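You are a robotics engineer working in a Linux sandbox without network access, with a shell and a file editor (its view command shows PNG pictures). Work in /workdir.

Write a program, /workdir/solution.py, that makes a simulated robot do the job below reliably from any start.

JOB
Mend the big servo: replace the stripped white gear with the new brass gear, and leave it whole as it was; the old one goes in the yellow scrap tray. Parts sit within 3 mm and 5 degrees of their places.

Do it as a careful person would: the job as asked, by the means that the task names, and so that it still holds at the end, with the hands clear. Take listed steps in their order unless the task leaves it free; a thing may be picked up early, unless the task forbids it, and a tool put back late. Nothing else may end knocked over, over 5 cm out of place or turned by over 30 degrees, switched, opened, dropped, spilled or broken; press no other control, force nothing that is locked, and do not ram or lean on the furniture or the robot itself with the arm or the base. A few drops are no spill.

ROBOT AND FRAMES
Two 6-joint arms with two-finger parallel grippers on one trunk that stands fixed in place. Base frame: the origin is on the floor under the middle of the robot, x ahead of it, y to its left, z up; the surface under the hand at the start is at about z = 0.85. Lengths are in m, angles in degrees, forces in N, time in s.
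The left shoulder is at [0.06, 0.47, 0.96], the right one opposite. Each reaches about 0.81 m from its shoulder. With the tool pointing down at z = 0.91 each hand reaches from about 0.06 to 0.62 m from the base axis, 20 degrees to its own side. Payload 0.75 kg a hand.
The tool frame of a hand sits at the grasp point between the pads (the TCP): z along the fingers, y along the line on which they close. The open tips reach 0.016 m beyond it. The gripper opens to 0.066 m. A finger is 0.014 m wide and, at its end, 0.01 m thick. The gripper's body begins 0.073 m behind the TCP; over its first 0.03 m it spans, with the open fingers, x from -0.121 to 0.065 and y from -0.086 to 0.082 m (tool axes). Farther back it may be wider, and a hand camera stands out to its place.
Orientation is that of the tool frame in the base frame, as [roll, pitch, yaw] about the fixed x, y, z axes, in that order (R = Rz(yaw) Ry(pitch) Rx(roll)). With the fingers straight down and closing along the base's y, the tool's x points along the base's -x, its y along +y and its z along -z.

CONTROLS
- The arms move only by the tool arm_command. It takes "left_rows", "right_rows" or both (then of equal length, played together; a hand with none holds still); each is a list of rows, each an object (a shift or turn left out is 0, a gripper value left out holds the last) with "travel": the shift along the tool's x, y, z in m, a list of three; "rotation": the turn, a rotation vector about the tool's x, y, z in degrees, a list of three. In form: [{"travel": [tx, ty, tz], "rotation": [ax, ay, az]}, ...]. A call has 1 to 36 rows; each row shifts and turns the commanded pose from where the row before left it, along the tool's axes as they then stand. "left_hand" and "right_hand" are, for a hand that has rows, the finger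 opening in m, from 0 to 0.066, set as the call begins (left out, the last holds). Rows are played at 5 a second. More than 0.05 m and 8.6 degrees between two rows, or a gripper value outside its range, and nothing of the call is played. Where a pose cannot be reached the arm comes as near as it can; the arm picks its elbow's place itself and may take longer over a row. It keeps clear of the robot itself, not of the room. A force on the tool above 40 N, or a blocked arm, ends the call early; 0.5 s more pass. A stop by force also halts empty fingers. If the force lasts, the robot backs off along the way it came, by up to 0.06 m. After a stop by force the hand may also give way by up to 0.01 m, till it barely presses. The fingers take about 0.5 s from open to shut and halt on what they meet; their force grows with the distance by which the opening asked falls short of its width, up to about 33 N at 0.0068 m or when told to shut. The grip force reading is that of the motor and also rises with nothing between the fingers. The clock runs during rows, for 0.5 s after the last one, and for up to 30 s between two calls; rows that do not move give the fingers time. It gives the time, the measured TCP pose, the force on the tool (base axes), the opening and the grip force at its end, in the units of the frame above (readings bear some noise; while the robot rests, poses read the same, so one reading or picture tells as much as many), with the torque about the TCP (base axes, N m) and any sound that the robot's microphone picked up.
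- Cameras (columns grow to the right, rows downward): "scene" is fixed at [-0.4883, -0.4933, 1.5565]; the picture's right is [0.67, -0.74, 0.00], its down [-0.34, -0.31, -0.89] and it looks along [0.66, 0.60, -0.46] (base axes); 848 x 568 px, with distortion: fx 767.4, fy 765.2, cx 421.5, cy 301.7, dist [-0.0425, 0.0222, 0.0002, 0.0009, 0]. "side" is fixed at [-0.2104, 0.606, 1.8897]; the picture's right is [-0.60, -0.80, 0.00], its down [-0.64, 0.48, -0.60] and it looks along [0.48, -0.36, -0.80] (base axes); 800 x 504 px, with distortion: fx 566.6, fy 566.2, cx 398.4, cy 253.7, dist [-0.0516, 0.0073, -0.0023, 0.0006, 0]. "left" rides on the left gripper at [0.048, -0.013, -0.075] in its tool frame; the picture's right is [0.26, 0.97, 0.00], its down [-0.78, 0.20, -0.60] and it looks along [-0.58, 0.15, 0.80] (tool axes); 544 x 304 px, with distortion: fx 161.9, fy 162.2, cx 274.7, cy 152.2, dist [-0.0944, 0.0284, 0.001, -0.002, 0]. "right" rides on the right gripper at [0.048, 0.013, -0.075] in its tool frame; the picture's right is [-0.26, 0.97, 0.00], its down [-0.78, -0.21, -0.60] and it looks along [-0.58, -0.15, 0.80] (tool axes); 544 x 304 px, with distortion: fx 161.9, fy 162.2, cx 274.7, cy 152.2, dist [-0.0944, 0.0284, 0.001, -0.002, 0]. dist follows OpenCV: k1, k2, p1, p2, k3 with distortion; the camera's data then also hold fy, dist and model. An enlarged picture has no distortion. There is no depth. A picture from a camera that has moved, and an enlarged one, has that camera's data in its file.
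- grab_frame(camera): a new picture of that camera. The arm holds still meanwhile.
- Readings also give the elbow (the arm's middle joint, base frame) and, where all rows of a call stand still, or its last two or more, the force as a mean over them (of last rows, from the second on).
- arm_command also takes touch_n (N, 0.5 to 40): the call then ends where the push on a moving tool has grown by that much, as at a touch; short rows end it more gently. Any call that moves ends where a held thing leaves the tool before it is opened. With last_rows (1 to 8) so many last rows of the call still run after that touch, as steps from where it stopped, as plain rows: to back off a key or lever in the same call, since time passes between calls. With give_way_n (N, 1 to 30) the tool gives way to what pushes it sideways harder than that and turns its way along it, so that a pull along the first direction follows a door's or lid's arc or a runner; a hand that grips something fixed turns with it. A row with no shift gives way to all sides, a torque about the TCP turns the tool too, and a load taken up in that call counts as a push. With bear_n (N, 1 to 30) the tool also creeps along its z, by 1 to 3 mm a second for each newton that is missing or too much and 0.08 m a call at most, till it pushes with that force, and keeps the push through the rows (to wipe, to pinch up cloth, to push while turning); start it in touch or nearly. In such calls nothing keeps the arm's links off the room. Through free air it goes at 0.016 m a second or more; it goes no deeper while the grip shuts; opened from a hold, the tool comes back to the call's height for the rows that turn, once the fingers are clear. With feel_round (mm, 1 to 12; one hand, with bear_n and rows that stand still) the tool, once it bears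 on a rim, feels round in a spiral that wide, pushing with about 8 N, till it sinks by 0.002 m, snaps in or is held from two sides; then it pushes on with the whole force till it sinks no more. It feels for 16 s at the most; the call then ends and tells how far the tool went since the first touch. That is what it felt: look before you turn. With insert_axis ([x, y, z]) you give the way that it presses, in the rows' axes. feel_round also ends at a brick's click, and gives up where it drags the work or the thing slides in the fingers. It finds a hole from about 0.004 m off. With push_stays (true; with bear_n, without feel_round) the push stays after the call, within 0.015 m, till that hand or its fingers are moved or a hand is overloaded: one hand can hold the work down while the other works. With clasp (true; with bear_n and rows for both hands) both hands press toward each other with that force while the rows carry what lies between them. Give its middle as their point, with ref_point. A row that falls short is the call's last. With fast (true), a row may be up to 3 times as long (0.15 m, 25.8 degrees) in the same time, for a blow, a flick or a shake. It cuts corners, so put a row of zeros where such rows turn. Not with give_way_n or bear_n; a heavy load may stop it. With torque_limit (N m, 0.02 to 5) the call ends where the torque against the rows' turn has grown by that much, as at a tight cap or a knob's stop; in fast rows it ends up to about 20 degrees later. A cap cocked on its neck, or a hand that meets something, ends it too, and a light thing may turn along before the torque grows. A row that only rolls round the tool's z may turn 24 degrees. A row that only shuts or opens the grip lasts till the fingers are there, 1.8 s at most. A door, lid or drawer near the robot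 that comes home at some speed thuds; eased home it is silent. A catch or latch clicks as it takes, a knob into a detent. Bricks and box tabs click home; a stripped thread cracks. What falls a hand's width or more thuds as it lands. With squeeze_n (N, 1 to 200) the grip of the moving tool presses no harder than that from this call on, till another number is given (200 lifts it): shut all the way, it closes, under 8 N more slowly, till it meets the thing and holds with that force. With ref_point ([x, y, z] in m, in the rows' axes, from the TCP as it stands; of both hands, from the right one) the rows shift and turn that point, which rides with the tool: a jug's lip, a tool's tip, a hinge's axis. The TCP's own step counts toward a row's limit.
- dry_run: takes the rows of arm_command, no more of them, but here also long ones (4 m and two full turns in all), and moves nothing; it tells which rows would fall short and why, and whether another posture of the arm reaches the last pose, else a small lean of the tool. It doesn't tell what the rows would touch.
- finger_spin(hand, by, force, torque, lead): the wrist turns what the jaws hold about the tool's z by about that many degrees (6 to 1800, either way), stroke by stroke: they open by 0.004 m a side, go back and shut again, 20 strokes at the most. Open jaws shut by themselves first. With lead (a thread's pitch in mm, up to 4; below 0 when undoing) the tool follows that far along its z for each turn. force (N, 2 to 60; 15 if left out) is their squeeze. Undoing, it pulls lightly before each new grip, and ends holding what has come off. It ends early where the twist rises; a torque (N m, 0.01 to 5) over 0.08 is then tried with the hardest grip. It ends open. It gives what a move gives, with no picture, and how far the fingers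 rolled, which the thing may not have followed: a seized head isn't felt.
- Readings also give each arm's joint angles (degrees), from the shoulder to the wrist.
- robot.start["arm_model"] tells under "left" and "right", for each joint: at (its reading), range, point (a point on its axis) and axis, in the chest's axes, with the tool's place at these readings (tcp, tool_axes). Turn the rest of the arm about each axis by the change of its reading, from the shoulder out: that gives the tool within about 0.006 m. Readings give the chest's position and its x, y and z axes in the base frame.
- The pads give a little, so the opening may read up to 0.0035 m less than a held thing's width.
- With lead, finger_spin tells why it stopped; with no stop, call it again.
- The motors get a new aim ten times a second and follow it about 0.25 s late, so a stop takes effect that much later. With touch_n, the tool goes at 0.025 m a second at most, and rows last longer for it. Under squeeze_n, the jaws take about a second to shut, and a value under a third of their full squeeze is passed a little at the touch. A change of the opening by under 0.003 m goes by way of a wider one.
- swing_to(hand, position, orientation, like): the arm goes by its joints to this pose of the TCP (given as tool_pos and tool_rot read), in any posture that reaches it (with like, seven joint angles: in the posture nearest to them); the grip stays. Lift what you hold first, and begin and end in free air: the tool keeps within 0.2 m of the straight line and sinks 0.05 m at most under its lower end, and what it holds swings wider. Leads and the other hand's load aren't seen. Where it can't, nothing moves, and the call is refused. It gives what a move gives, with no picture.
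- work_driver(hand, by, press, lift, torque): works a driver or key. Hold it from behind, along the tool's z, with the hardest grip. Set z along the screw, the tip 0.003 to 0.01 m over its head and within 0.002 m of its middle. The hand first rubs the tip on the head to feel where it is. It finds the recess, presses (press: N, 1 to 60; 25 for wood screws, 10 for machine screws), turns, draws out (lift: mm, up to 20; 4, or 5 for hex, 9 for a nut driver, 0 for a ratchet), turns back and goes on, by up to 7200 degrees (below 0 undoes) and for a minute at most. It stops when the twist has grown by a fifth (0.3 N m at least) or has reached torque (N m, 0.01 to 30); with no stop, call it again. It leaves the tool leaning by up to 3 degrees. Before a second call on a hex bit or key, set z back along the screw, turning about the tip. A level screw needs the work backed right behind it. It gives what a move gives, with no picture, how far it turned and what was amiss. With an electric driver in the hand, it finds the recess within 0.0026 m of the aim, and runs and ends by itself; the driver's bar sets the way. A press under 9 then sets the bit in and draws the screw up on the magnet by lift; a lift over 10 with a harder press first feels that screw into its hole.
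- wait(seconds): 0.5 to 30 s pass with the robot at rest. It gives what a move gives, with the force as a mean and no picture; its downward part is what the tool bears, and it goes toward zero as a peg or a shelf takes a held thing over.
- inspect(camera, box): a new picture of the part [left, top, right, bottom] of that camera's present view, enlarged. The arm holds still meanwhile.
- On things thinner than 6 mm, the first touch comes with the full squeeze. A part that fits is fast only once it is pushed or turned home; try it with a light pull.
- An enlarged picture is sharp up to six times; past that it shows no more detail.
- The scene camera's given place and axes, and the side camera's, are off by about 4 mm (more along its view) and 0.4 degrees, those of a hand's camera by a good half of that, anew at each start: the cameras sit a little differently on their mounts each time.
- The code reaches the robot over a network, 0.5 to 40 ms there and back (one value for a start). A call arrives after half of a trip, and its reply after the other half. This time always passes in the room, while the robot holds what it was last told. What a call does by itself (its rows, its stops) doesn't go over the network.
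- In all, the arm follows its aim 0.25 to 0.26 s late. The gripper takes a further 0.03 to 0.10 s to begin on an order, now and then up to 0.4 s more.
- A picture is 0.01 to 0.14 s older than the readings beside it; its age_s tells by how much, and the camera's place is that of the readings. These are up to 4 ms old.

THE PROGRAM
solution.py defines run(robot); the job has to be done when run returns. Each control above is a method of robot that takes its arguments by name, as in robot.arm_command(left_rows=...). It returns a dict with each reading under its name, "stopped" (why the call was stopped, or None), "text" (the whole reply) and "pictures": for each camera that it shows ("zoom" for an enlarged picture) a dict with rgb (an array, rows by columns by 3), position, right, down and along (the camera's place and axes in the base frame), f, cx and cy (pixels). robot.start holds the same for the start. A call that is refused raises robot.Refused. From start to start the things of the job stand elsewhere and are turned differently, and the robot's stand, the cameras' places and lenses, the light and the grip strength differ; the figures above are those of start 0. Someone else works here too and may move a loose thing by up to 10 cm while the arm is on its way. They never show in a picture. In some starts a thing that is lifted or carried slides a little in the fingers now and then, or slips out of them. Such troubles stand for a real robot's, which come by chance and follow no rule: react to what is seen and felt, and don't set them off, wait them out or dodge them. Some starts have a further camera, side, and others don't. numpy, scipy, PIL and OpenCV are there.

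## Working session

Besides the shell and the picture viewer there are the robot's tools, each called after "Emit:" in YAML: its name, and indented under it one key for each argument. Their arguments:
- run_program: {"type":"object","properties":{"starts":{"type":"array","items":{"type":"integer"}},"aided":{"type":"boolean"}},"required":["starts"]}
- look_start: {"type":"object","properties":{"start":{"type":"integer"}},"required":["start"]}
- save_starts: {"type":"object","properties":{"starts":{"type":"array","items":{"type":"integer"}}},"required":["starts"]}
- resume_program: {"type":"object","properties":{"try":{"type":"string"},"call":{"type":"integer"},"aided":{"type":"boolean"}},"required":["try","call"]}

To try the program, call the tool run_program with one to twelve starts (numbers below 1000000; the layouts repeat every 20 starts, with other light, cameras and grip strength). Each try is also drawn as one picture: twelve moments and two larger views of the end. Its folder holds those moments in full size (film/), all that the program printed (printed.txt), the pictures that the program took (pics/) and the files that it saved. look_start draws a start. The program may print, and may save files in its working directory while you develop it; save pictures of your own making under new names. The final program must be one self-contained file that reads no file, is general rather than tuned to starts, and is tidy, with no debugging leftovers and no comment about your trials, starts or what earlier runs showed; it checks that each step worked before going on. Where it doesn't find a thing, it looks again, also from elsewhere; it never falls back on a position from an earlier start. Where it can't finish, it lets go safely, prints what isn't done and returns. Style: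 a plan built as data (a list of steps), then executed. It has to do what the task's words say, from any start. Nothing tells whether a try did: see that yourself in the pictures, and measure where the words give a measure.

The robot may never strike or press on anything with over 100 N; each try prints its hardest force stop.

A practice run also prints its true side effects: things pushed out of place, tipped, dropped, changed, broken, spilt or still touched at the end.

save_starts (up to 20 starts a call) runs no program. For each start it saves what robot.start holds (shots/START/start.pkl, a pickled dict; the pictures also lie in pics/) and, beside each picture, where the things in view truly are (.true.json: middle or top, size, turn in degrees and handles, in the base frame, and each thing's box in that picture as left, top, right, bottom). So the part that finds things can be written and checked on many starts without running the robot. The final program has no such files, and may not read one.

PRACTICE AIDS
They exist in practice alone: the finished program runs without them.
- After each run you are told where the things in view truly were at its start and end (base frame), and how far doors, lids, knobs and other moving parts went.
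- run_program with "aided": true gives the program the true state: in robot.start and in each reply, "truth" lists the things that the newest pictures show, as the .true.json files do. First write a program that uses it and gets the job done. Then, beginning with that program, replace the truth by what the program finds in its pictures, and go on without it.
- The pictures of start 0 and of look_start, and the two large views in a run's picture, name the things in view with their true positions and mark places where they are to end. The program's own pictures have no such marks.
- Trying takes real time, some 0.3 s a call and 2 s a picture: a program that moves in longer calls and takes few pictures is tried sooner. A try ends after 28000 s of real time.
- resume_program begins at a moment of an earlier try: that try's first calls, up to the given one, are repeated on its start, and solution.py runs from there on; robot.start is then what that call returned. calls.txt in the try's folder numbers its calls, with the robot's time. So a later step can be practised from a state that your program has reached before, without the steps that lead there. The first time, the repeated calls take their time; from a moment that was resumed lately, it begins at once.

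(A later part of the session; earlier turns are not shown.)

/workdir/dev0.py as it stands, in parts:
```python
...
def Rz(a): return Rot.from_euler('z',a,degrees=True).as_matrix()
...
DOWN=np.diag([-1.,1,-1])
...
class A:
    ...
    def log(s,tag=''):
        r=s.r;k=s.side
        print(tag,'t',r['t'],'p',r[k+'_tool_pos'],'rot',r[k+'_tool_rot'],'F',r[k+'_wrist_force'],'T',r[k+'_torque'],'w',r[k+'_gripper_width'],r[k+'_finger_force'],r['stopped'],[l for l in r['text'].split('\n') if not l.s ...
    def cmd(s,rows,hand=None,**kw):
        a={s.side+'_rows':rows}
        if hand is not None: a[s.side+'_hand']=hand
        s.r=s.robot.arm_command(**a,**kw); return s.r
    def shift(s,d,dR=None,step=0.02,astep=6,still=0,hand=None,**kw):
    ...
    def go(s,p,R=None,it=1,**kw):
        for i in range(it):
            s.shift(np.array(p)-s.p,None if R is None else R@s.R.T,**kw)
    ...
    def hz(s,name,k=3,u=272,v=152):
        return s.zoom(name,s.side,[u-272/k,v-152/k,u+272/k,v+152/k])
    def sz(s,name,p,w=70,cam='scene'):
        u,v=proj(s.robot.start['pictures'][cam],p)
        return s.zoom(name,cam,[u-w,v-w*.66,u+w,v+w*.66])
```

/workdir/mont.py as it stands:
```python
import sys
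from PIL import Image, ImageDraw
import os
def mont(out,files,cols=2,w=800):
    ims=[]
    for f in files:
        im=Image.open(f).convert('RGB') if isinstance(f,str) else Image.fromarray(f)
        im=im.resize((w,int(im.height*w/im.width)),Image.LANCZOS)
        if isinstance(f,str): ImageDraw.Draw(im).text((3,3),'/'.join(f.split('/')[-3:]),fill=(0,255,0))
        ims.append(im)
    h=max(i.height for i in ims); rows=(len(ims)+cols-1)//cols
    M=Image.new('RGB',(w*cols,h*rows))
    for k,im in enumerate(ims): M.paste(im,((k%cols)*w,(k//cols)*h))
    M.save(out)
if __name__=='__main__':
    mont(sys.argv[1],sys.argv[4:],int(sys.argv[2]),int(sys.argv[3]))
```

```bash
cd /workdir; head -78 runs/004_start1/printed.txt | cut -c1-260; ls runs/004_start1/pics; python3 mont.py v/a.png 2 760 runs/004_start1/z_{h0,h1,h2,h3,s0}.png
```

```text
right t 3.2 p [0.303, -0.3502, 1.1472] rot [-180.0, -0.9, 180.0] F [8.5, 5.2, 4.9] T [0.07, -0.41, 0.01] w 0.0658 0.0 None ["right joints allow a turn about the tool's z of: [150.0, -200.0]"]
above t 6.7 p [0.3037, 0.0637, 1.056] rot [-179.9, -0.4, 90.5] F [-11.9, 20.7, -10.2] T [0.17, 0.22, 0.05] w 0.0661 0.1 None ["left joints allow a turn about the tool's z of: [140.0, -200.0]"]
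t: 6.7
left_tool_pos: [0.3037, 0.0637, 1.056]
left_tool_rot: [-179.9, -0.4, 90.5]
left_wrist_force: [-11.9, 20.7, -10.2]
left_torque: [0.17, 0.22, 0.05]
left_gripper_width: 0.0661
left_finger_force: 0.1
left_joint angles: [59.1, 24.6, 0.0, 56.2, -0.1, 99.6, -30.5]
left_elbow: [0.1525, 0.3173, 1.2069]
right_tool_pos: [0.3026, -0.3511, 1.147]
right_tool_rot: [-179.9, -1.0, 180.0]
right_wrist_force: [7.5, 4.8, 2.2]
right_torque: [0.08, -0.34, -0.05]
right_gripper_width: 0.0658
right_finger_force: 0.1
right_joint angles: [25.8, -14.1, 0.0, 88.3, 0.4, 106.8, 25.9]
right_elbow: [0.0476, -0.4775, 1.2658]
left joints allow a turn about the tool's z of: [140.0, -200.0]
chest position: [0.0, -0.0, 0.96]
chest axes: [[1.0, 0.0, 0.0], [0.0, 1.0, 0.0], [0.0, 0.0, 1.0]]
['stopped', 'text', 't', 'left_tool_pos', 'left_tool_rot', 'left_wrist_force', 'left_torque', 'left_gripper_width', 'left_finger_force', 'left_joint angles', 'left_elbow', 'right_tool_pos', 'right_tool_rot', 'right_wrist_force', 'right_torque', 'right_gripper_
zero t 7.4 p [0.3038, 0.0635, 1.0561] rot [-179.9, -0.3, 90.4] F [-10.8, 18.3, -8.1] T [0.17, 0.24, 0.02] w 0.0661 0.0 None ["left joints allow a turn about the tool's z of: [140.0, -200.0]"]
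zero t 8.1 p [0.3038, 0.0634, 1.0562] rot [-179.9, -0.3, 90.3] F [-10.3, 17.8, -7.5] T [0.19, 0.23, 0.02] w 0.0661 0.1 None ["left joints allow a turn about the tool's z of: [140.0, -200.0]"]
zero t 8.8 p [0.3039, 0.0632, 1.0562] rot [-179.9, -0.3, 90.3] F [-9.4, 16.4, -6.7] T [0.17, 0.24, 0.03] w 0.0661 0.1 None ["left joints allow a turn about the tool's z of: [140.0, -200.0]"]
again t 9.6 p [0.3052, 0.0608, 1.0554] rot [179.9, 0.3, 90.0] F [-8.0, 12.3, -2.7] T [0.3, 0.09, 0.04] w 0.0661 0.1 None ["left joints allow a turn about the tool's z of: [140.0, -200.0]"]
again t 10.5 p [0.3057, 0.0598, 1.0539] rot [179.8, 0.3, 90.0] F [-8.3, 13.6, -6.1] T [-0.2, -0.09, 0.01] w 0.0661 0.1 None ["left joints allow a turn about the tool's z of: [140.0, -200.0]"]
again t 11.2 p [0.3054, 0.0601, 1.0531] rot [-180.0, 0.1, 90.0] F [-4.2, 8.4, -3.5] T [-0.33, -0.13, -0.02] w 0.0661 0.0 None ["left joints allow a turn about the tool's z of: [140.0, -200.0]"]
low t 13.6 p [0.3057, 0.0608, 0.979] rot [-179.8, -0.7, 89.9] F [9.5, -14.7, 4.4] T [0.24, 0.26, 0.0] w 0.0661 0.1 None ["left joints allow a turn about the tool's z of: [140.0, -200.0]"]
0 1 [0.3056 0.0609 0.979 ] [-179.8, -0.7, 89.9] [59.1, 25.0, 0.0, 70.3, -0.2, 85.4, -31.0] [2.5, -2.0, -1.5]
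0 1 [0.3057 0.0609 0.9791] [-179.8, -0.7, 89.9] [59.1, 25.0, 0.0, 70.3, -0.2, 85.4, -31.0] [1.1, -3.6, -2.9]
0 1 [0.3062 0.0612 0.9793] [-179.8, -0.7, 90.0] [59.0, 25.0, 0.0, 70.3, -0.2, 85.4, -31.0] [-2.8, 3.8, -5.9]
0 1 [0.3069 0.0615 0.9798] [-179.8, -0.7, 90.0] [59.0, 25.0, 0.0, 70.1, -0.3, 85.5, -31.1] [-7.5, 11.6, -7.9]
0 1 [0.3074 0.0617 0.98  ] [-179.9, -0.7, 90.0] [58.9, 25.0, 0.0, 70.1, -0.3, 85.6, -31.2] [-7.2, 10.9, -7.9]
0 1 [0.3081 0.062  0.9803] [-179.9, -0.6, 90.0] [58.8, 25.0, 0.0, 70.1, -0.3, 85.6, -31.2] [-5.6, 7.7, -4.8]
0 1 [0.3096 0.0619 0.9818] [-180.0, -0.4, 90.0] [58.7, 25.0, 0.0, 69.8, -0.3, 85.6, -31.3] [-9.7, 14.0, -7.2]
0 1 [0.3102 0.0621 0.9821] [-180.0, -0.4, 90.0] [58.6, 25.0, 0.0, 69.7, -0.3, 85.7, -31.4] [-9.3, 12.2, -7.8]
0 -1 [0.3103 0.062  0.9823] [-180.0, -0.4, 90.0] [58.6, 25.0, 0.0, 69.7, -0.3, 85.7, -31.4] [-8.7, 12.5, -7.1]
0 -1 [0.3104 0.0619 0.9825] [-180.0, -0.4, 90.0] [58.6, 25.0, 0.0, 69.7, -0.3, 85.7, -31.4] [-3.9, 5.9, -3.5]
0 -1 [0.3103 0.0618 0.9826] [179.9, -0.4, 90.0] [58.6, 25.0, 0.0, 69.6, -0.3, 85.7, -31.4] [1.2, 0.0, 0.4]
0 -1 [0.3099 0.0617 0.9825] [179.9, -0.4, 90.0] [58.6, 25.0, 0.0, 69.7, -0.3, 85.7, -31.4] [6.2, -8.7, 4.2]
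0 -1 [0.3087 0.0612 0.9824] [-180.0, -0.4, 89.9] [58.8, 25.0, 0.0, 69.7, -0.3, 85.7, -31.3] [4.4, -7.4, 2.3]
0 -1 [0.3081 0.0614 0.9813] [-180.0, -0.5, 89.9] [58.8, 25.0, 0.0, 69.9, -0.3, 85.6, -31.3] [9.3, -13.3, 5.8]
0 -1 [0.3068 0.0608 0.9813] [-180.0, -0.5, 89.9] [59.0, 25.0, 0.0, 69.9, -0.3, 85.6, -31.1] [7.2, -9.7, 3.3]
0 -1 [0.3063 0.0609 0.9809] [-179.9, -0.6, 89.9] [59.1, 25.0, 0.0, 70.0, -0.3, 85.6, -31.1] [11.2, -15.9, 5.3]
1 1 [0.3057 0.0615 0.9791] [-179.8, -0.8, 89.9] [59.1, 25.0, 0.0, 70.4, -0.3, 85.4, -31.1] [9.6, -17.2, 4.4]
1 1 [0.3054 0.062  0.9781] [-179.8, -0.8, 89.9] [59.1, 25.0, 0.0, 70.6, -0.3, 85.3, -31.1] [10.2, -18.1, 4.7]
1 1 [0.3046 0.0631 0.9757] [-179.6, -1.1, 89.9] [59.1, 24.9, 0.0, 71.1, -0.3, 85.1, -31.1] [12.6, -20.4, 3.8]
1 1 [0.3046 0.0635 0.9753] [-179.6, -1.1, 89.9] [59.0, 24.9, 0.0, 71.2, -0.3, 85.0, -31.1] [12.2, -20.6, 4.5]
1 1 [0.3051 0.0652 0.9741] [-179.6, -1.2, 89.9] [58.9, 24.7, 0.0, 71.8, -0.3, 84.8, -31.2] [12.0, -20.7, 3.8]
1 1 [0.305  0.0655 0.9744] [-179.6, -1.2, 89.9] [58.9, 24.6, 0.0, 71.9, -0.2, 84.8, -31.2] [12.7, -21.3, 3.6]
1 1 [0.3051 0.067  0.9751] [-179.6, -1.1, 89.9] [58.8, 24.3, 0.0, 72.2, -0.2, 84.7, -31.3] [11.4, -21.7, 4.3]
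1 1 [0.305  0.0685 0.9745] [-179.6, -1.1, 89.9] [58.7, 24.1, 0.0, 72.7, -0.2, 84.4, -31.4] [12.4, -22.3, 3.3]
1 -1 [0.305  0.0685 0.9746] [-179.6, -1.1, 89.9] [58.7, 24.0, 0.0, 72.7, -0.2, 84.4, -31.4] [5.1, -10.5, -0.6]
1 -1 [0.305  0.0685 0.9748] [-179.6, -1.1, 89.9] [58.7, 24.0, 0.0, 72.7, -0.2, 84.4, -31.4] [-1.3, 1.6, -6.3]
1 -1 [0.3052 0.0684 0.9751] [-179.6, -1.1, 89.9] [58.7, 24.0, 0.0, 72.7, -0.2, 84.5, -31.4] [-2.5, 4.7, -9.1]
1 -1 [0.3053 0.0676 0.9766] [-179.7, -0.9, 89.9] [58.7, 24.0, 0.0, 72.5, -0.2, 84.5, -31.4] [-4.7, 7.9, -8.4]
1 -1 [0.3052 0.0675 0.9772] [-179.7, -0.8, 89.9] [58.7, 24.0, 0.0, 72.3, -0.2, 84.6, -31.4] [-5.6, 8.8, -7.7]
1 -1 [0.3049 0.0664 0.9786] [-179.8, -0.7, 89.8] [58.9, 24.0, 0.0, 72.1, -0.2, 84.6, -31.3] [-5.2, 9.8, -8.7]
1 -1 [0.3045 0.0649 0.9808] [-179.9, -0.5, 89.8] [59.0, 24.0, 0.0, 71.7, -0.2, 84.8, -31.2] [-6.4, 12.1, -7.3]
1 -1 [0.3048 0.0644 0.9818] [-180.0, -0.4, 89.8] [59.0, 24.0, 0.0, 71.5, -0.2, 84.9, -31.2] [-7.5, 14.1, -7.7]
2 1 [0.3052 0.0637 0.984 ] [179.9, -0.2, 89.8] [59.0, 24.0, 0.0, 71.1, -0.2, 85.2, -31.2] [-8.5, 15.7, -7.6]
2 1 [0.3048 0.0636 0.9846] [179.9, -0.3, 89.8] [59.0, 24.0, 0.0, 70.9, -0.2, 85.4, -31.2] [-8.0, 14.5, -8.4]
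2 1 [0.3047 0.0636 0.9849] [-180.0, -0.3, 89.8] [59.0, 24.0, 0.0, 70.9, -0.2, 85.5, -31.2] [-6.9, 13.8, -7.7]
2 1 [0.305  0.0629 0.9875] [179.9, -0.2, 89.8] [59.0, 24.0, 0.0, 70.4, -0.2, 85.8, -31.2] [-7.7, 14.6, -7.0]
2 1 [0.3049 0.063  0.988 ] [179.9, -0.2, 89.8] [59.0, 24.0, 0.0, 70.3, -0.2, 85.9, -31.2] [-9.1, 14.7, -8.0]
2 1 [0.3048 0.0629 0.9879] [179.9, -0.2, 89.8] [59.0, 24.0, 0.0, 70.2, -0.2, 85.9, -31.2] [-7.5, 12.5, -7.1]
2 1 [0.3047 0.0631 0.989 ] [-180.0, -0.3, 89.8] [59.1, 24.0, 0.0, 70.1, -0.2, 86.2, -31.2] [-8.0, 13.3, -8.4]
2 1 [0.3045 0.0633 0.9892] [-180.0, -0.3, 89.8] [59.1, 24.0, 0.0, 70.0, -0.2, 86.3, -31.2] [-7.7, 12.3, -7.7]
2 -1 [0.3046 0.0631 0.9894] [-180.0, -0.3, 89.8] [59.1, 24.0, 0.0, 70.0, -0.2, 86.3, -31.2] [-6.9, 12.4, -7.1]
2 -1 [0.3046 0.0631 0.9895] [-180.0, -0.3, 89.8] [59.1, 24.0, 0.0, 70.0, -0.2, 86.3, -31.2] [-2.4, 3.7, -1.3]
2 -1 [0.3047 0.0629 0.9895] [179.9, -0.3, 89.8] [59.1, 24.0, 0.0, 70.0, -0.2, 86.3, -31.2] [0.0, 1.6, 1.6]
2 -1 [0.3049 0.0624 0.9895] [179.9, -0.1, 89.8] [59.1, 24.0, 0.0, 70.0, -0.2, 86.1, -31.2] [0.1, -0.2, 2.5]
2 -1 [0.3055 0.0618 0.9897] [179.7, 0.1, 89.8] [59.1, 24.0, 0.0, 70.0, -0.2, 85.9, -31.2] [5.3, -8.5, 6.3]
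2 -1 [0.3055 0.0615 0.9888] [179.7, 0.1, 89.8] [59.1, 24.0, 0.0, 70.1, -0.2, 85.7, -31.2] [6.7, -10.4, 5.9]
2 -1 [0.3055 0.0613 0.9883] [179.7, 0.2, 89.8] [59.1, 24.0, 0.0, 70.2, -0.2, 85.5, -31.2] [5.4, -8.7, 6.3]
2 -1 [0.3055 0.0614 0.9881] [179.7, 0.2, 89.8] [59.1, 24.0, 0.0, 70.2, -0.2, 85.5, -31.2] [4.7, -8.2, 5.0]
000_left.json
000_left.png
000_right.json
000_right.png
000_scene.json
000_scene.png
000_side.json
000_side.png
010_zoom.json
010_zoom.png
011_zoom.json
011_zoom.png
015_zoom.json
015_zoom.png
016_zoom.json
016_zoom.png
017_zoom.json
017_zoom.png
```

View /workdir/v/a.png

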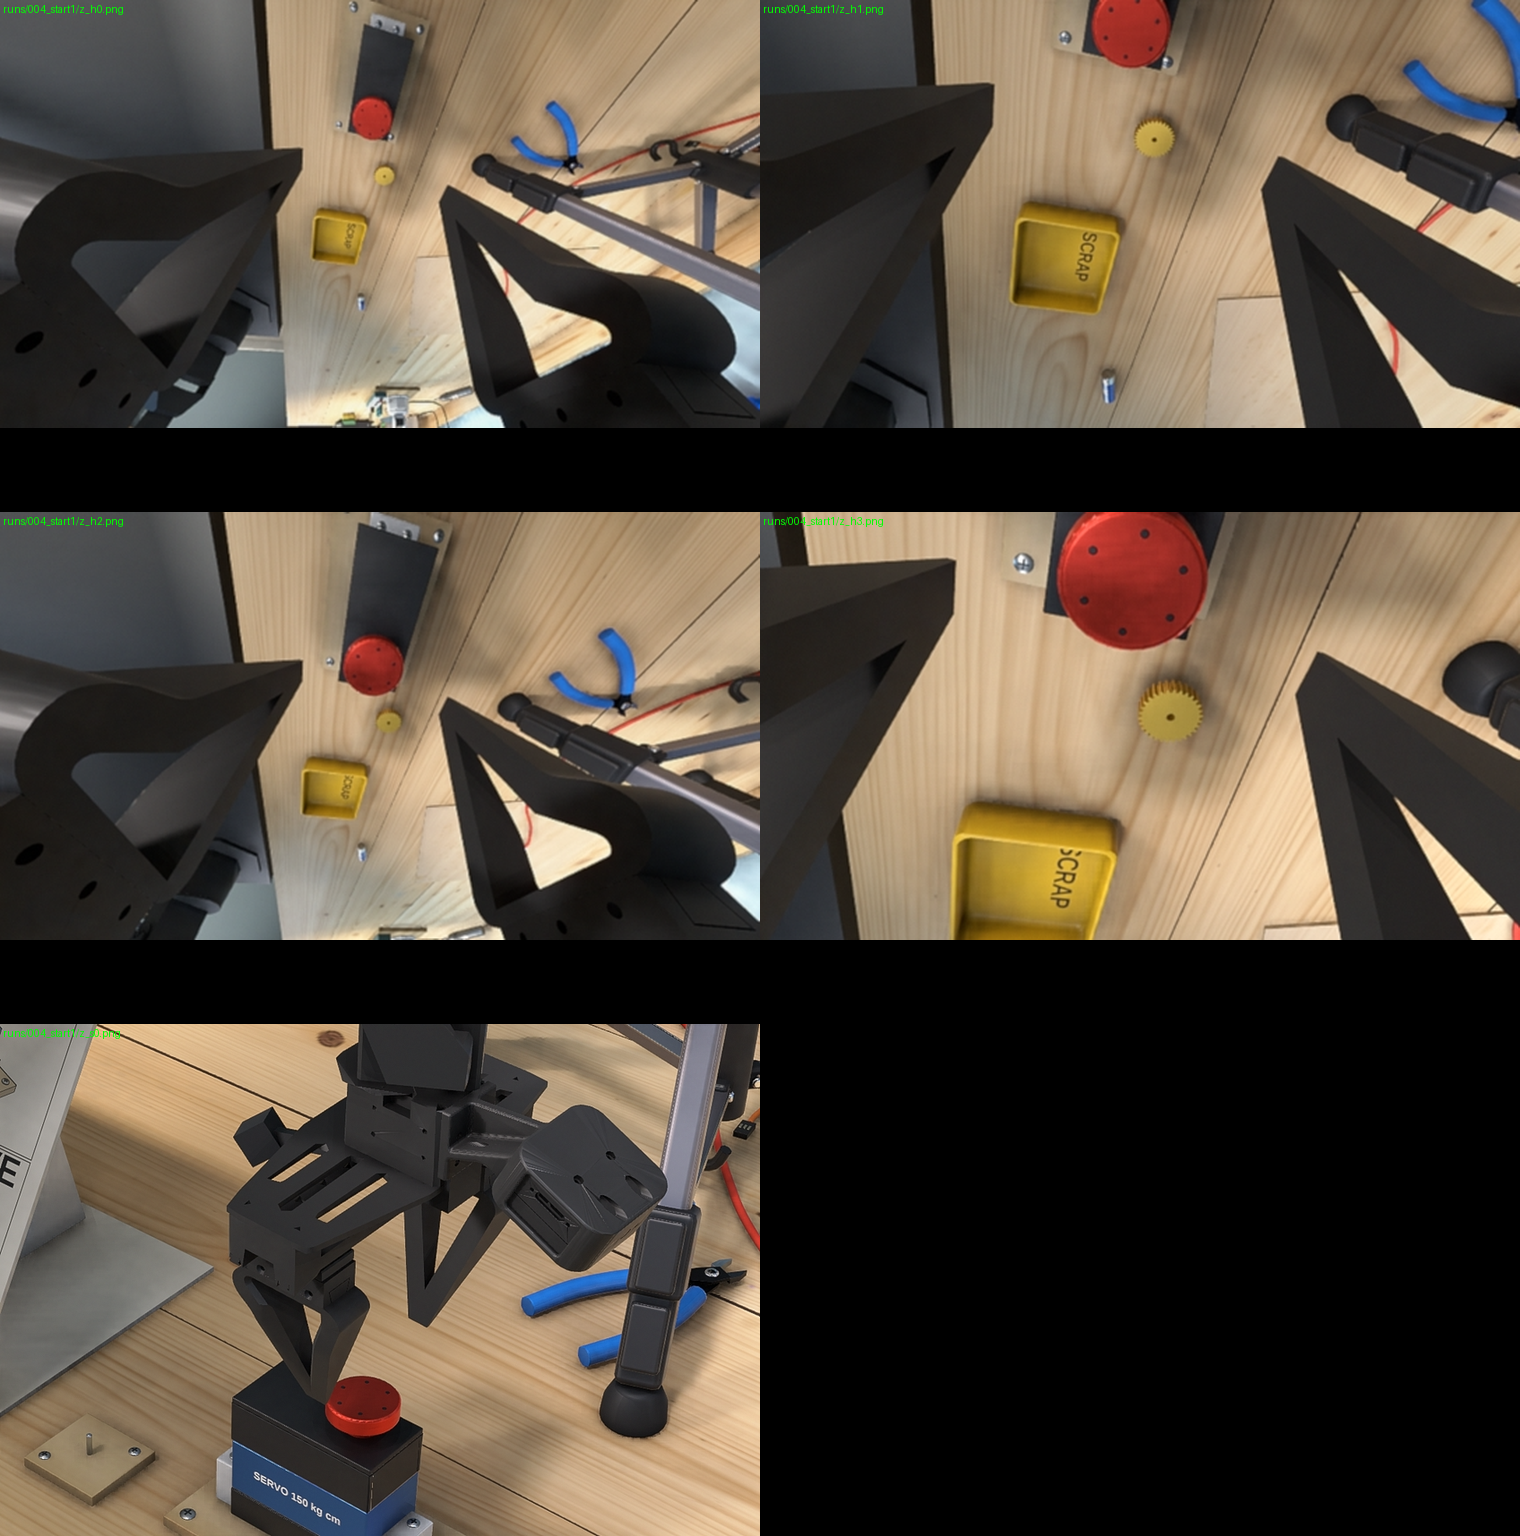

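```bash
cd /workdir; sed -i "s/if not l.startswith(('left_','right_','chest','t:'))/if not l.startswith(('left_','right_','chest','t:','left joints','right joints'))/" dev0.py
cat > t.py <<'E'
def tr(robot,*names):
    r=robot.grab_frame(camera='scene')
    for t in r['truth']:
        if any(n in t['name'] for n in ('gear','horn')): print('   ',t)
def run(robot):
    T={t['name']:t for t in robot.start['truth']}
    cov=np.array(T['black gear cover']['centre']); horn=np.array(T['red servo horn']['centre'])
    a=A(robot); b=A(robot,'right')
    b.go([0.3,-0.35,1.15]); b.log('right')
    R=Rz(-90)@DOWN
    a.go(horn+[0,0,0.06],R,it=2); a.log('above')
    a.go(horn+[0,0,0.012],R,it=3); a.log('at horn')
    a.hz('h0',2,v=110); a.sz('s0',horn,60)
    a.shift([0,0,0],still=4,hand=0); a.log('grip')
    a.hz('h1',2,v=110); a.sz('s1',horn,60)
    for i in range(8):
        a.shift([0,0,0.004]); a.log('pull')
    a.hz('h2',2,v=110); a.sz('s2',horn,60)
    tr(robot)
    a.shift([0,0,0.02])
    spot=np.array([cov[0]+0.09,cov[1]+0.07,0.85])
    a.go(spot+[0,0,0.13],R); a.go(spot+[0,0,0.035],R,it=2); a.log('over spot')
    a.shift([0,0,-0.025],touch_n=6); a.log('touch')
    a.shift([0,0,0],still=3,hand=0.066); a.log('open')
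    a.shift([0,0,0.1]); tr(robot); a.sz('s3',spot,50)
    a.go(cov+[0,0,0.07],R,it=2); a.hz('h3',1.5,v=102); a.sz('s3b',cov,60)
    a.go(cov+[0,0,0.012],R,it=3); a.log('at cover')
    a.hz('h4',1.5,v=102)
    a.shift([0,0,0],still=4,hand=0); a.log('grip')
    for i in range(8):
        a.shift([0,0,0.004]); a.log('pull')
    a.shift([0,0,0.025]); a.hz('h5',1.5,v=102); a.sz('s5',cov+[0,0,0.02],70)
    spot=np.array([cov[0]+0.09,cov[1]-0.03,0.85])
    a.go(spot+[0,0,0.13],R); a.go(spot+[0,0,0.04],R,it=2); a.log('over spot')
    a.shift([0,0,-0.025],touch_n=6); a.log('touch')
    a.shift([0,0,0],still=3,hand=0.066); a.log('open')
    a.shift([0,0,0.1]); tr(robot); a.sz('s6',cov,45)
    a.go(cov+[0,0,0.06],R,it=2); a.hz('h6',2,v=80)
    a.go(cov+[0,0,0.025],R,it=2); a.hz('h7',2,v=90)
E
cat dev0.py t.py > solution.py
```

```text
(no output)
```

Emit:
run_program:
  starts: [1]
  aided: true

```text
start 1: the program ran to its end; ended at 58 s after 65 calls; force stops 0; side effects: none; picture: runs/005_start1/film.png
truly, at the start (base frame, m): new brass gear middle [0.341, -0.022, 0.858], turned -106.0 degrees; black gear cover middle [0.305, 0.08, 0.912], turned -90.0 degrees; red servo horn middle [0.305, 0.061, 0.934], turned -90.0 degrees; scrap tray top [0.295, -0.15, 0.854], turned -90.0 degrees; yellow scrap tray middle [0.295, -0.15, 0.862], turned -90.0 degrees; aa battery middle [0.37, -0.34, 0.857], turned -77.0 degrees; big servo leaflet middle [0.335, 0.462, 0.983], turned -89.0 degrees; camera tripod middle [0.705, 0.062, 1.115], turned -39.0 degrees; wire cutters handle middle [0.552, 0.084, 0.856], turned to -0.0 degrees (shut 0.0, open 22.0); wire cutters middle [0.553, 0.052, 0.855], turned -21.0 degrees; tripod pan head middle [0.665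, 0.094, 1.398], turned to -0.0 degrees (shut -180.0, open 180.0)
truly, at the end (base frame, m): new brass gear middle [0.341, -0.022, 0.858], turned -106.0 degrees; black gear cover middle [0.396, 0.049, 0.862], turned -91.0 degrees; red servo horn middle [0.396, 0.152, 0.858], turned -90.0 degrees; stripped white gear middle [0.305, 0.081, 0.908], turned -90.0 degrees; scrap tray top [0.295, -0.15, 0.854], turned -90.0 degrees; yellow scrap tray middle [0.295, -0.15, 0.862], turned -90.0 degrees; wire cutters middle [0.553, 0.052, 0.855], turned -21.0 degrees; wire cutters handle middle [0.552, 0.084, 0.856], turned to -0.0 degrees (shut 0.0, open 22.0); aa battery middle [0.37, -0.34, 0.857], turned -77.0 degrees; big servo leaflet middle [0.335, 0.462, 0.983], turned -89.0 degrees; camera tripod middle [0.705, 0.062, 1.115], turned -39.0 degrees; servo connector middle [0.741, 0.111, 0.852], turned 9.0 degrees
truly, parts that move: wire cutters handle turns from 0 (shut) to 22 (open) degrees: -0 at the start, -0 to -0 on the way, -0 at the end; tripod pan head turns from -180 (shut) to 180 (open) degrees: -0 at the start, -0 to -0 on the way, -0 at the end
6] w 0.0655 0.2 None []
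grip t 37.3 p [0.3053, 0.0809, 0.9213] rot [-179.7, -0.1, 89.9] F [-0.5, 1.3, 1.2] T [-0.22, -0.08, 0.05] w 0.038 32.9 None []
pull t 38.0 p [0.3052, 0.0809, 0.9213] rot [-179.6, -0.1, 89.9] F [-5.2, 7.2, -4.2] T [-0.4, -0.29, 0.02] w 0.038 32.8 None []
pull t 38.8 p [0.3045, 0.0816, 0.9225] rot [-179.4, -0.4, 90.0] F [-5.3, 8.0, -6.2] T [-0.33, -0.29, 0.01] w 0.0376 32.6 None ['heard: pop']
pull t 39.5 p [0.3045, 0.0816, 0.9247] rot [-179.3, -0.6, 90.0] F [-5.7, 7.3, -8.6] T [-0.26, -0.31, 0.04] w 0.0376 33.1 None []
pull t 40.2 p [0.3045, 0.0816, 0.9267] rot [-179.2, -0.8, 89.9] F [-4.7, 6.1, -9.8] T [-0.29, -0.24, 0.04] w 0.0374 33.1 None []
pull t 40.9 p [0.3045, 0.0816, 0.9287] rot [-179.1, -1.0, 89.9] F [-4.4, 2.1, -10.3] T [-0.23, -0.27, 0.03] w 0.0374 33.0 None []
pull t 41.6 p [0.3044, 0.0817, 0.9311] rot [-179.0, -1.1, 89.9] F [-2.8, 2.5, -12.2] T [-0.25, -0.3, 0.02] w 0.0374 33.2 None []
pull t 42.3 p [0.3045, 0.0816, 0.9334] rot [-178.9, -1.2, 89.9] F [-2.5, 1.0, -12.1] T [-0.23, -0.3, 0.0] w 0.0374 33.3 None []
pull t 43.1 p [0.3031, 0.0838, 0.9362] rot [-178.4, -2.0, 89.9] F [-3.3, 3.6, -8.4] T [-0.36, -0.09, 0.05] w 0.0374 32.9 None []
over spot t 48.7 p [0.3962, 0.0508, 0.8875] rot [-179.9, 0.0, 89.9] F [4.4, -7.5, 5.3] T [0.31, 0.21, 0.08] w 0.0374 32.9 None []
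touch t 50.6 p [0.3965, 0.0502, 0.8716] rot [179.8, 0.3, 89.8] F [-4.8, 6.9, -1.9] T [-0.28, -0.23, -0.02] w 0.0376 32.5 stopped in row 2 (left hand): the force on the tool changed by as much as was asked; the commanded pose now lies on the row's line, as far along as the tool got ["stopped in row 2 (left hand): the force on the tool changed by as much as was asked; the commanded pose now lies on the row's line, as far along as the tool got"]
open t 52.1 p [0.3966, 0.0501, 0.8718] rot [179.8, 0.4, 89.8] F [-5.0, 6.6, -2.2] T [-0.22, -0.15, 0.01] w 0.0658 0.1 None []
    {'name': 'new brass gear', 'centre': [0.341, -0.022, 0.858], 'size': [0.027, 0.026, 0.016], 'yaw': -106.0, 'tilt': 0, 'foot_top_z': [0.85, 0.866]}
    {'name': 'black gear cover', 'centre': [0.396, 0.049, 0.862], 'size': [0.076, 0.038, 0.024], 'yaw': -91.0, 'tilt': 0, 'foot_top_z': [0.85, 0.874]}
    {'name': 'red servo horn', 'centre': [0.396, 0.152, 0.858], 'size': [0.032, 0.032, 0.016], 'yaw': -90.0, 'tilt': 0, 'foot_top_z': [0.85, 0.866]}
    {'name': 'stripped white gear', 'centre': [0.305, 0.081, 0.908], 'size': [0.027, 0.026, 0.016], 'yaw': -90.0, 'tilt': 0, 'foot_top_z': [0.9, 0.916]}
```

```bash
cd /workdir; head -26 runs/005_start1/printed.txt | cut -c1-200; python3 mont.py v/a.png 2 760 runs/005_start1/z_{h1,s1,s2,h4,h5,s5,s6,h7}.png
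```

```text
right t 3.2 p [0.3028, -0.3502, 1.1476] rot [-180.0, -0.9, 180.0] F [9.2, 5.6, 6.0] T [0.06, -0.4, 0.01] w 0.0658 0.0 None []
above t 7.5 p [0.3055, 0.0612, 0.9941] rot [179.9, 0.1, 90.0] F [-11.3, 17.3, -5.5] T [0.35, 0.1, 0.03] w 0.0661 0.0 None []
at horn t 10.1 p [0.3047, 0.0608, 0.9439] rot [-179.9, -0.2, 89.7] F [3.0, -5.5, 5.5] T [0.23, 0.02, -0.05] w 0.0661 0.1 None []
grip t 12.3 p [0.3051, 0.0609, 0.9436] rot [-179.9, -0.1, 89.6] F [0.5, -0.4, 4.2] T [0.01, 0.09, -0.06] w 0.0305 32.6 None []
pull t 13.6 p [0.3049, 0.0609, 0.9436] rot [-179.9, -0.1, 89.6] F [-4.4, 9.5, -7.6] T [-0.48, -0.26, -0.05] w 0.0305 33.1 None []
pull t 14.3 p [0.3048, 0.0612, 0.9449] rot [-179.8, -0.3, 89.6] F [-3.7, 8.9, -7.2] T [-0.48, -0.22, -0.02] w 0.0305 32.6 None ['heard: pop']
pull t 15.1 p [0.3046, 0.0614, 0.947] rot [-179.7, -0.5, 89.6] F [-4.3, 8.7, -9.7] T [-0.52, -0.22, -0.05] w 0.0305 32.6 None []
pull t 15.8 p [0.3047, 0.0613, 0.9494] rot [-179.7, -0.6, 89.6] F [-3.6, 8.4, -10.1] T [-0.5, -0.23, 0.0] w 0.0305 33.1 None []
pull t 16.5 p [0.3031, 0.0635, 0.9527] rot [-179.2, -1.4, 89.6] F [-5.6, 9.8, -7.4] T [-0.29, -0.2, -0.03] w 0.0305 32.7 None []
pull t 17.2 p [0.303, 0.0631, 0.9569] rot [-179.0, -1.5, 89.8] F [-6.1, 10.7, -7.2] T [-0.28, -0.25, -0.06] w 0.0305 32.7 None []
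pull t 17.9 p [0.3025, 0.0638, 0.9587] rot [-178.9, -1.6, 89.8] F [-5.8, 9.3, -8.6] T [-0.29, -0.29, 0.01] w 0.0305 32.9 None []
pull t 18.7 p [0.3028, 0.0635, 0.9614] rot [-178.9, -1.7, 89.8] F [-5.0, 7.7, -8.0] T [-0.28, -0.26, -0.02] w 0.0305 33.0 None []
    {'name': 'new brass gear', 'centre': [0.341, -0.022, 0.858], 'size': [0.027, 0.026, 0.016], 'yaw': -106.0, 'tilt': 0, 'foot_top_z': [0.85, 0.866]}
    {'name': 'black gear cover', 'centre': [0.305, 0.08, 0.912], 'size': [0.076, 0.038, 0.024], 'yaw': -90.0, 'tilt': 0, 'foot_top_z': [0.9, 0.924]}
    {'name': 'red servo horn', 'centre': [0.303, 0.064, 0.952], 'size': [0.032, 0.032, 0.016], 'yaw': -90.0, 'tilt': 2, 'foot_top_z': [0.944, 0.961]}
over spot t 24.3 p [0.3953, 0.1506, 0.8838] rot [180.0, 0.0, 90.0] F [0.6, 0.4, 4.3] T [-0.06, 0.08, 0.03] w 0.0305 32.9 None []
touch t 25.9 p [0.3956, 0.1503, 0.8673] rot [180.0, -0.1, 89.9] F [0.7, -1.2, -1.2] T [-0.18, -0.35, -0.02] w 0.0305 32.5 stopped in row 2 (left hand): the force on the tool changed by as much as was 
open t 27.5 p [0.3954, 0.1527, 0.868] rot [-179.6, -0.6, 90.2] F [2.2, -1.5, 0.0] T [-0.09, -0.23, -0.01] w 0.0655 0.1 None []
    {'name': 'new brass gear', 'centre': [0.341, -0.022, 0.858], 'size': [0.027, 0.026, 0.016], 'yaw': -106.0, 'tilt': 0, 'foot_top_z': [0.85, 0.866]}
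    {'name': 'black gear cover', 'centre': [0.305, 0.08, 0.912], 'size': [0.076, 0.038, 0.024], 'yaw': -90.0, 'tilt': 0, 'foot_top_z': [0.9, 0.924]}
    {'name': 'red servo horn', 'centre': [0.396, 0.152, 0.858], 'size': [0.032, 0.032, 0.016], 'yaw': -90.0, 'tilt': 0, 'foot_top_z': [0.85, 0.866]}
at cover t 35.2 p [0.3054, 0.0808, 0.9214] rot [-179.7, -0.1, 89.9] F [3.2, -6.4, 5.8] T [0.14, 0.11, 0.06] w 0.0655 0.2 None []
grip t 37.3 p [0.3053, 0.0809, 0.9213] rot [-179.7, -0.1, 89.9] F [-0.5, 1.3, 1.2] T [-0.22, -0.08, 0.05] w 0.038 32.9 None []
pull t 38.0 p [0.3052, 0.0809, 0.9213] rot [-179.6, -0.1, 89.9] F [-5.2, 7.2, -4.2] T [-0.4, -0.29, 0.02] w 0.038 32.8 None []
pull t 38.8 p [0.3045, 0.0816, 0.9225] rot [-179.4, -0.4, 90.0] F [-5.3, 8.0, -6.2] T [-0.33, -0.29, 0.01] w 0.0376 32.6 None ['heard: pop']
pull t 39.5 p [0.3045, 0.0816, 0.9247] rot [-179.3, -0.6, 90.0] F [-5.7, 7.3, -8.6] T [-0.26, -0.31, 0.04] w 0.0376 33.1 None []
```

View /workdir/v/a.png

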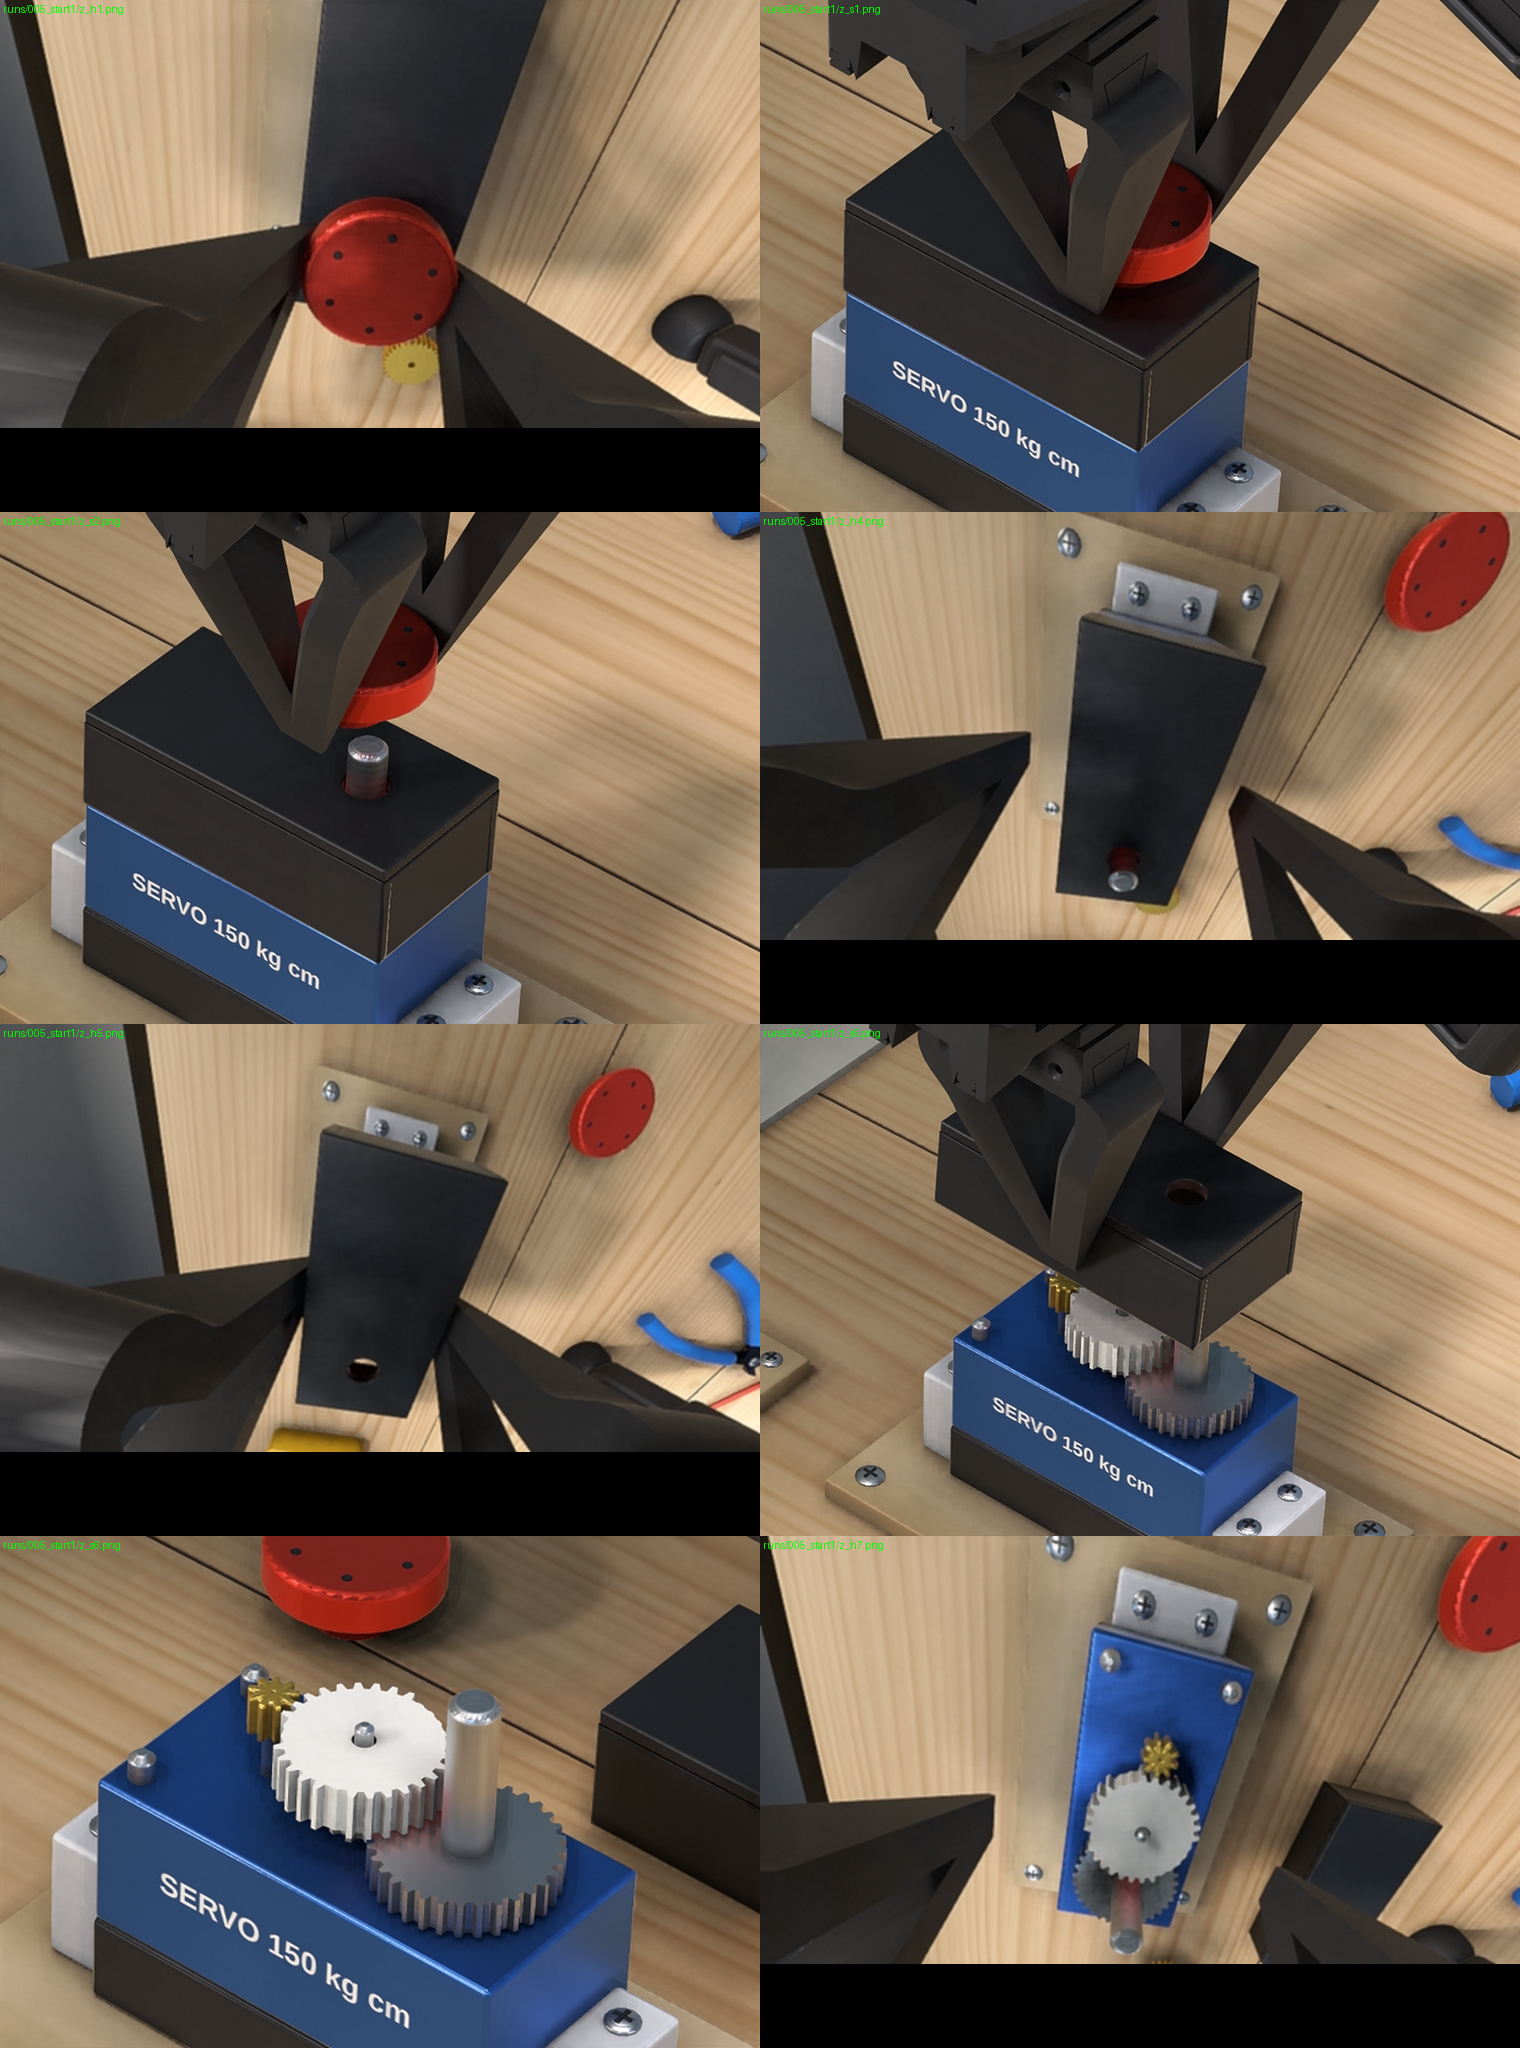

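```bash
cd /workdir
cat > kin.py <<'E'
class Chain:
    J=[0,1,3,4,5,6]
    def __init__(s,m,chest):
        s.at=np.radians(np.array(m['at'])[s.J]); s.pt=np.array(m['point'])[s.J]+chest
        s.ax=np.array(m['axis'])[s.J]; s.ax/=np.linalg.norm(s.ax,axis=1)[:,None]
        s.p0=np.array(m['tcp'])+chest; s.R0=Rot.from_matrix(np.array(m['tool_axes']).T).as_matrix()
    def fk(s,q):
        R=np.eye(3); t=np.zeros(3); A=[];P=[]
        for a,c,d in zip(s.ax,s.pt,q-s.at):
            A.append(R@a); P.append(R@c+t)
            Q=Rot.from_rotvec(a*d).as_matrix(); t=t+R@(c-Q@c); R=R@Q
        p=R@s.p0+t; A=np.array(A)
        return p,R@s.R0,np.vstack([np.cross(A,p-np.array(P)).T,A.T])
    def ik(s,p,R,q):
        q=q.copy()
        for i in range(30):
            p1,R1,J=s.fk(q); e=np.r_[p-p1,Rot.from_matrix(R@R1.T).as_rotvec()]
            q+=np.linalg.solve(J.T@J+1e-6*np.eye(6),J.T@e)
            if abs(e).max()<1e-7: break
        return q
E
cat > t.py <<'E'
def run(robot):
    a=A(robot)
    cov=np.array([0.305,0.08,0.912])
    m=pickle.load(open('/workdir/shots/1/start.pkl','rb'))['arm_model']['left'] if 'arm_model' not in robot.start else robot.start['arm_model']['left']
    ch=Chain(m,np.array([0,0,0.96]))
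    R=Rz(-90)@DOWN
    a.go(cov+[0,0,0.06],R,it=2)
    q=lambda: ch.ik(a.p,a.R,np.radians(np.array(a.r['left_joint angles'])[ch.J]))
    qc=q(); log=[]
    def goq(qs):
        nonlocal qc
        rows=[]
        for qn in qs:
            p0,R0,_=ch.fk(qc); p1,R1,_=ch.fk(qn)
            rows.append(dict(travel=(R0.T@(p1-p0)).tolist(),rotation=np.degrees(Rot.from_matrix(R0.T@R1).as_rotvec()).tolist())); qc=qn
        a.cmd(rows); log.append(dict(qc=qc.copy(),q=q(),r={k:v for k,v in a.r.items() if k not in('pictures','truth','text')}))
        print(np.degrees(qc-q0),np.degrees(q()-q0),a.r['left_wrist_force'],a.r['left_torque'])
    q0=qc.copy()
    k=0
    for j in range(6):
        for d in [.3,.6,.9,1.2,1.5,1.8,1.5,1.2,.9,.6,.3,0,-.3,-.6,-.9,-1.2,-1.5,-1.8,-1.2,-.6,0,.6,0]:
            qn=q0.copy(); qn[j]+=np.radians(d); goq([qn])
            if d in(1.8,-1.8) or (d in(.9,-.9)): a.hz(f'j{j}_{k}',2,v=80); k+=1
    pickle.dump((log,m),open('log.pkl','wb'))
E
cat dev0.py kin.py t.py > solution.py; tail -5 runs/005_start1/calls.txt
```

```text
61 56.3 s arm_command
62 56.3 s inspect
63 57.4 s arm_command
64 58.1 s arm_command
65 58.1 s inspect
```

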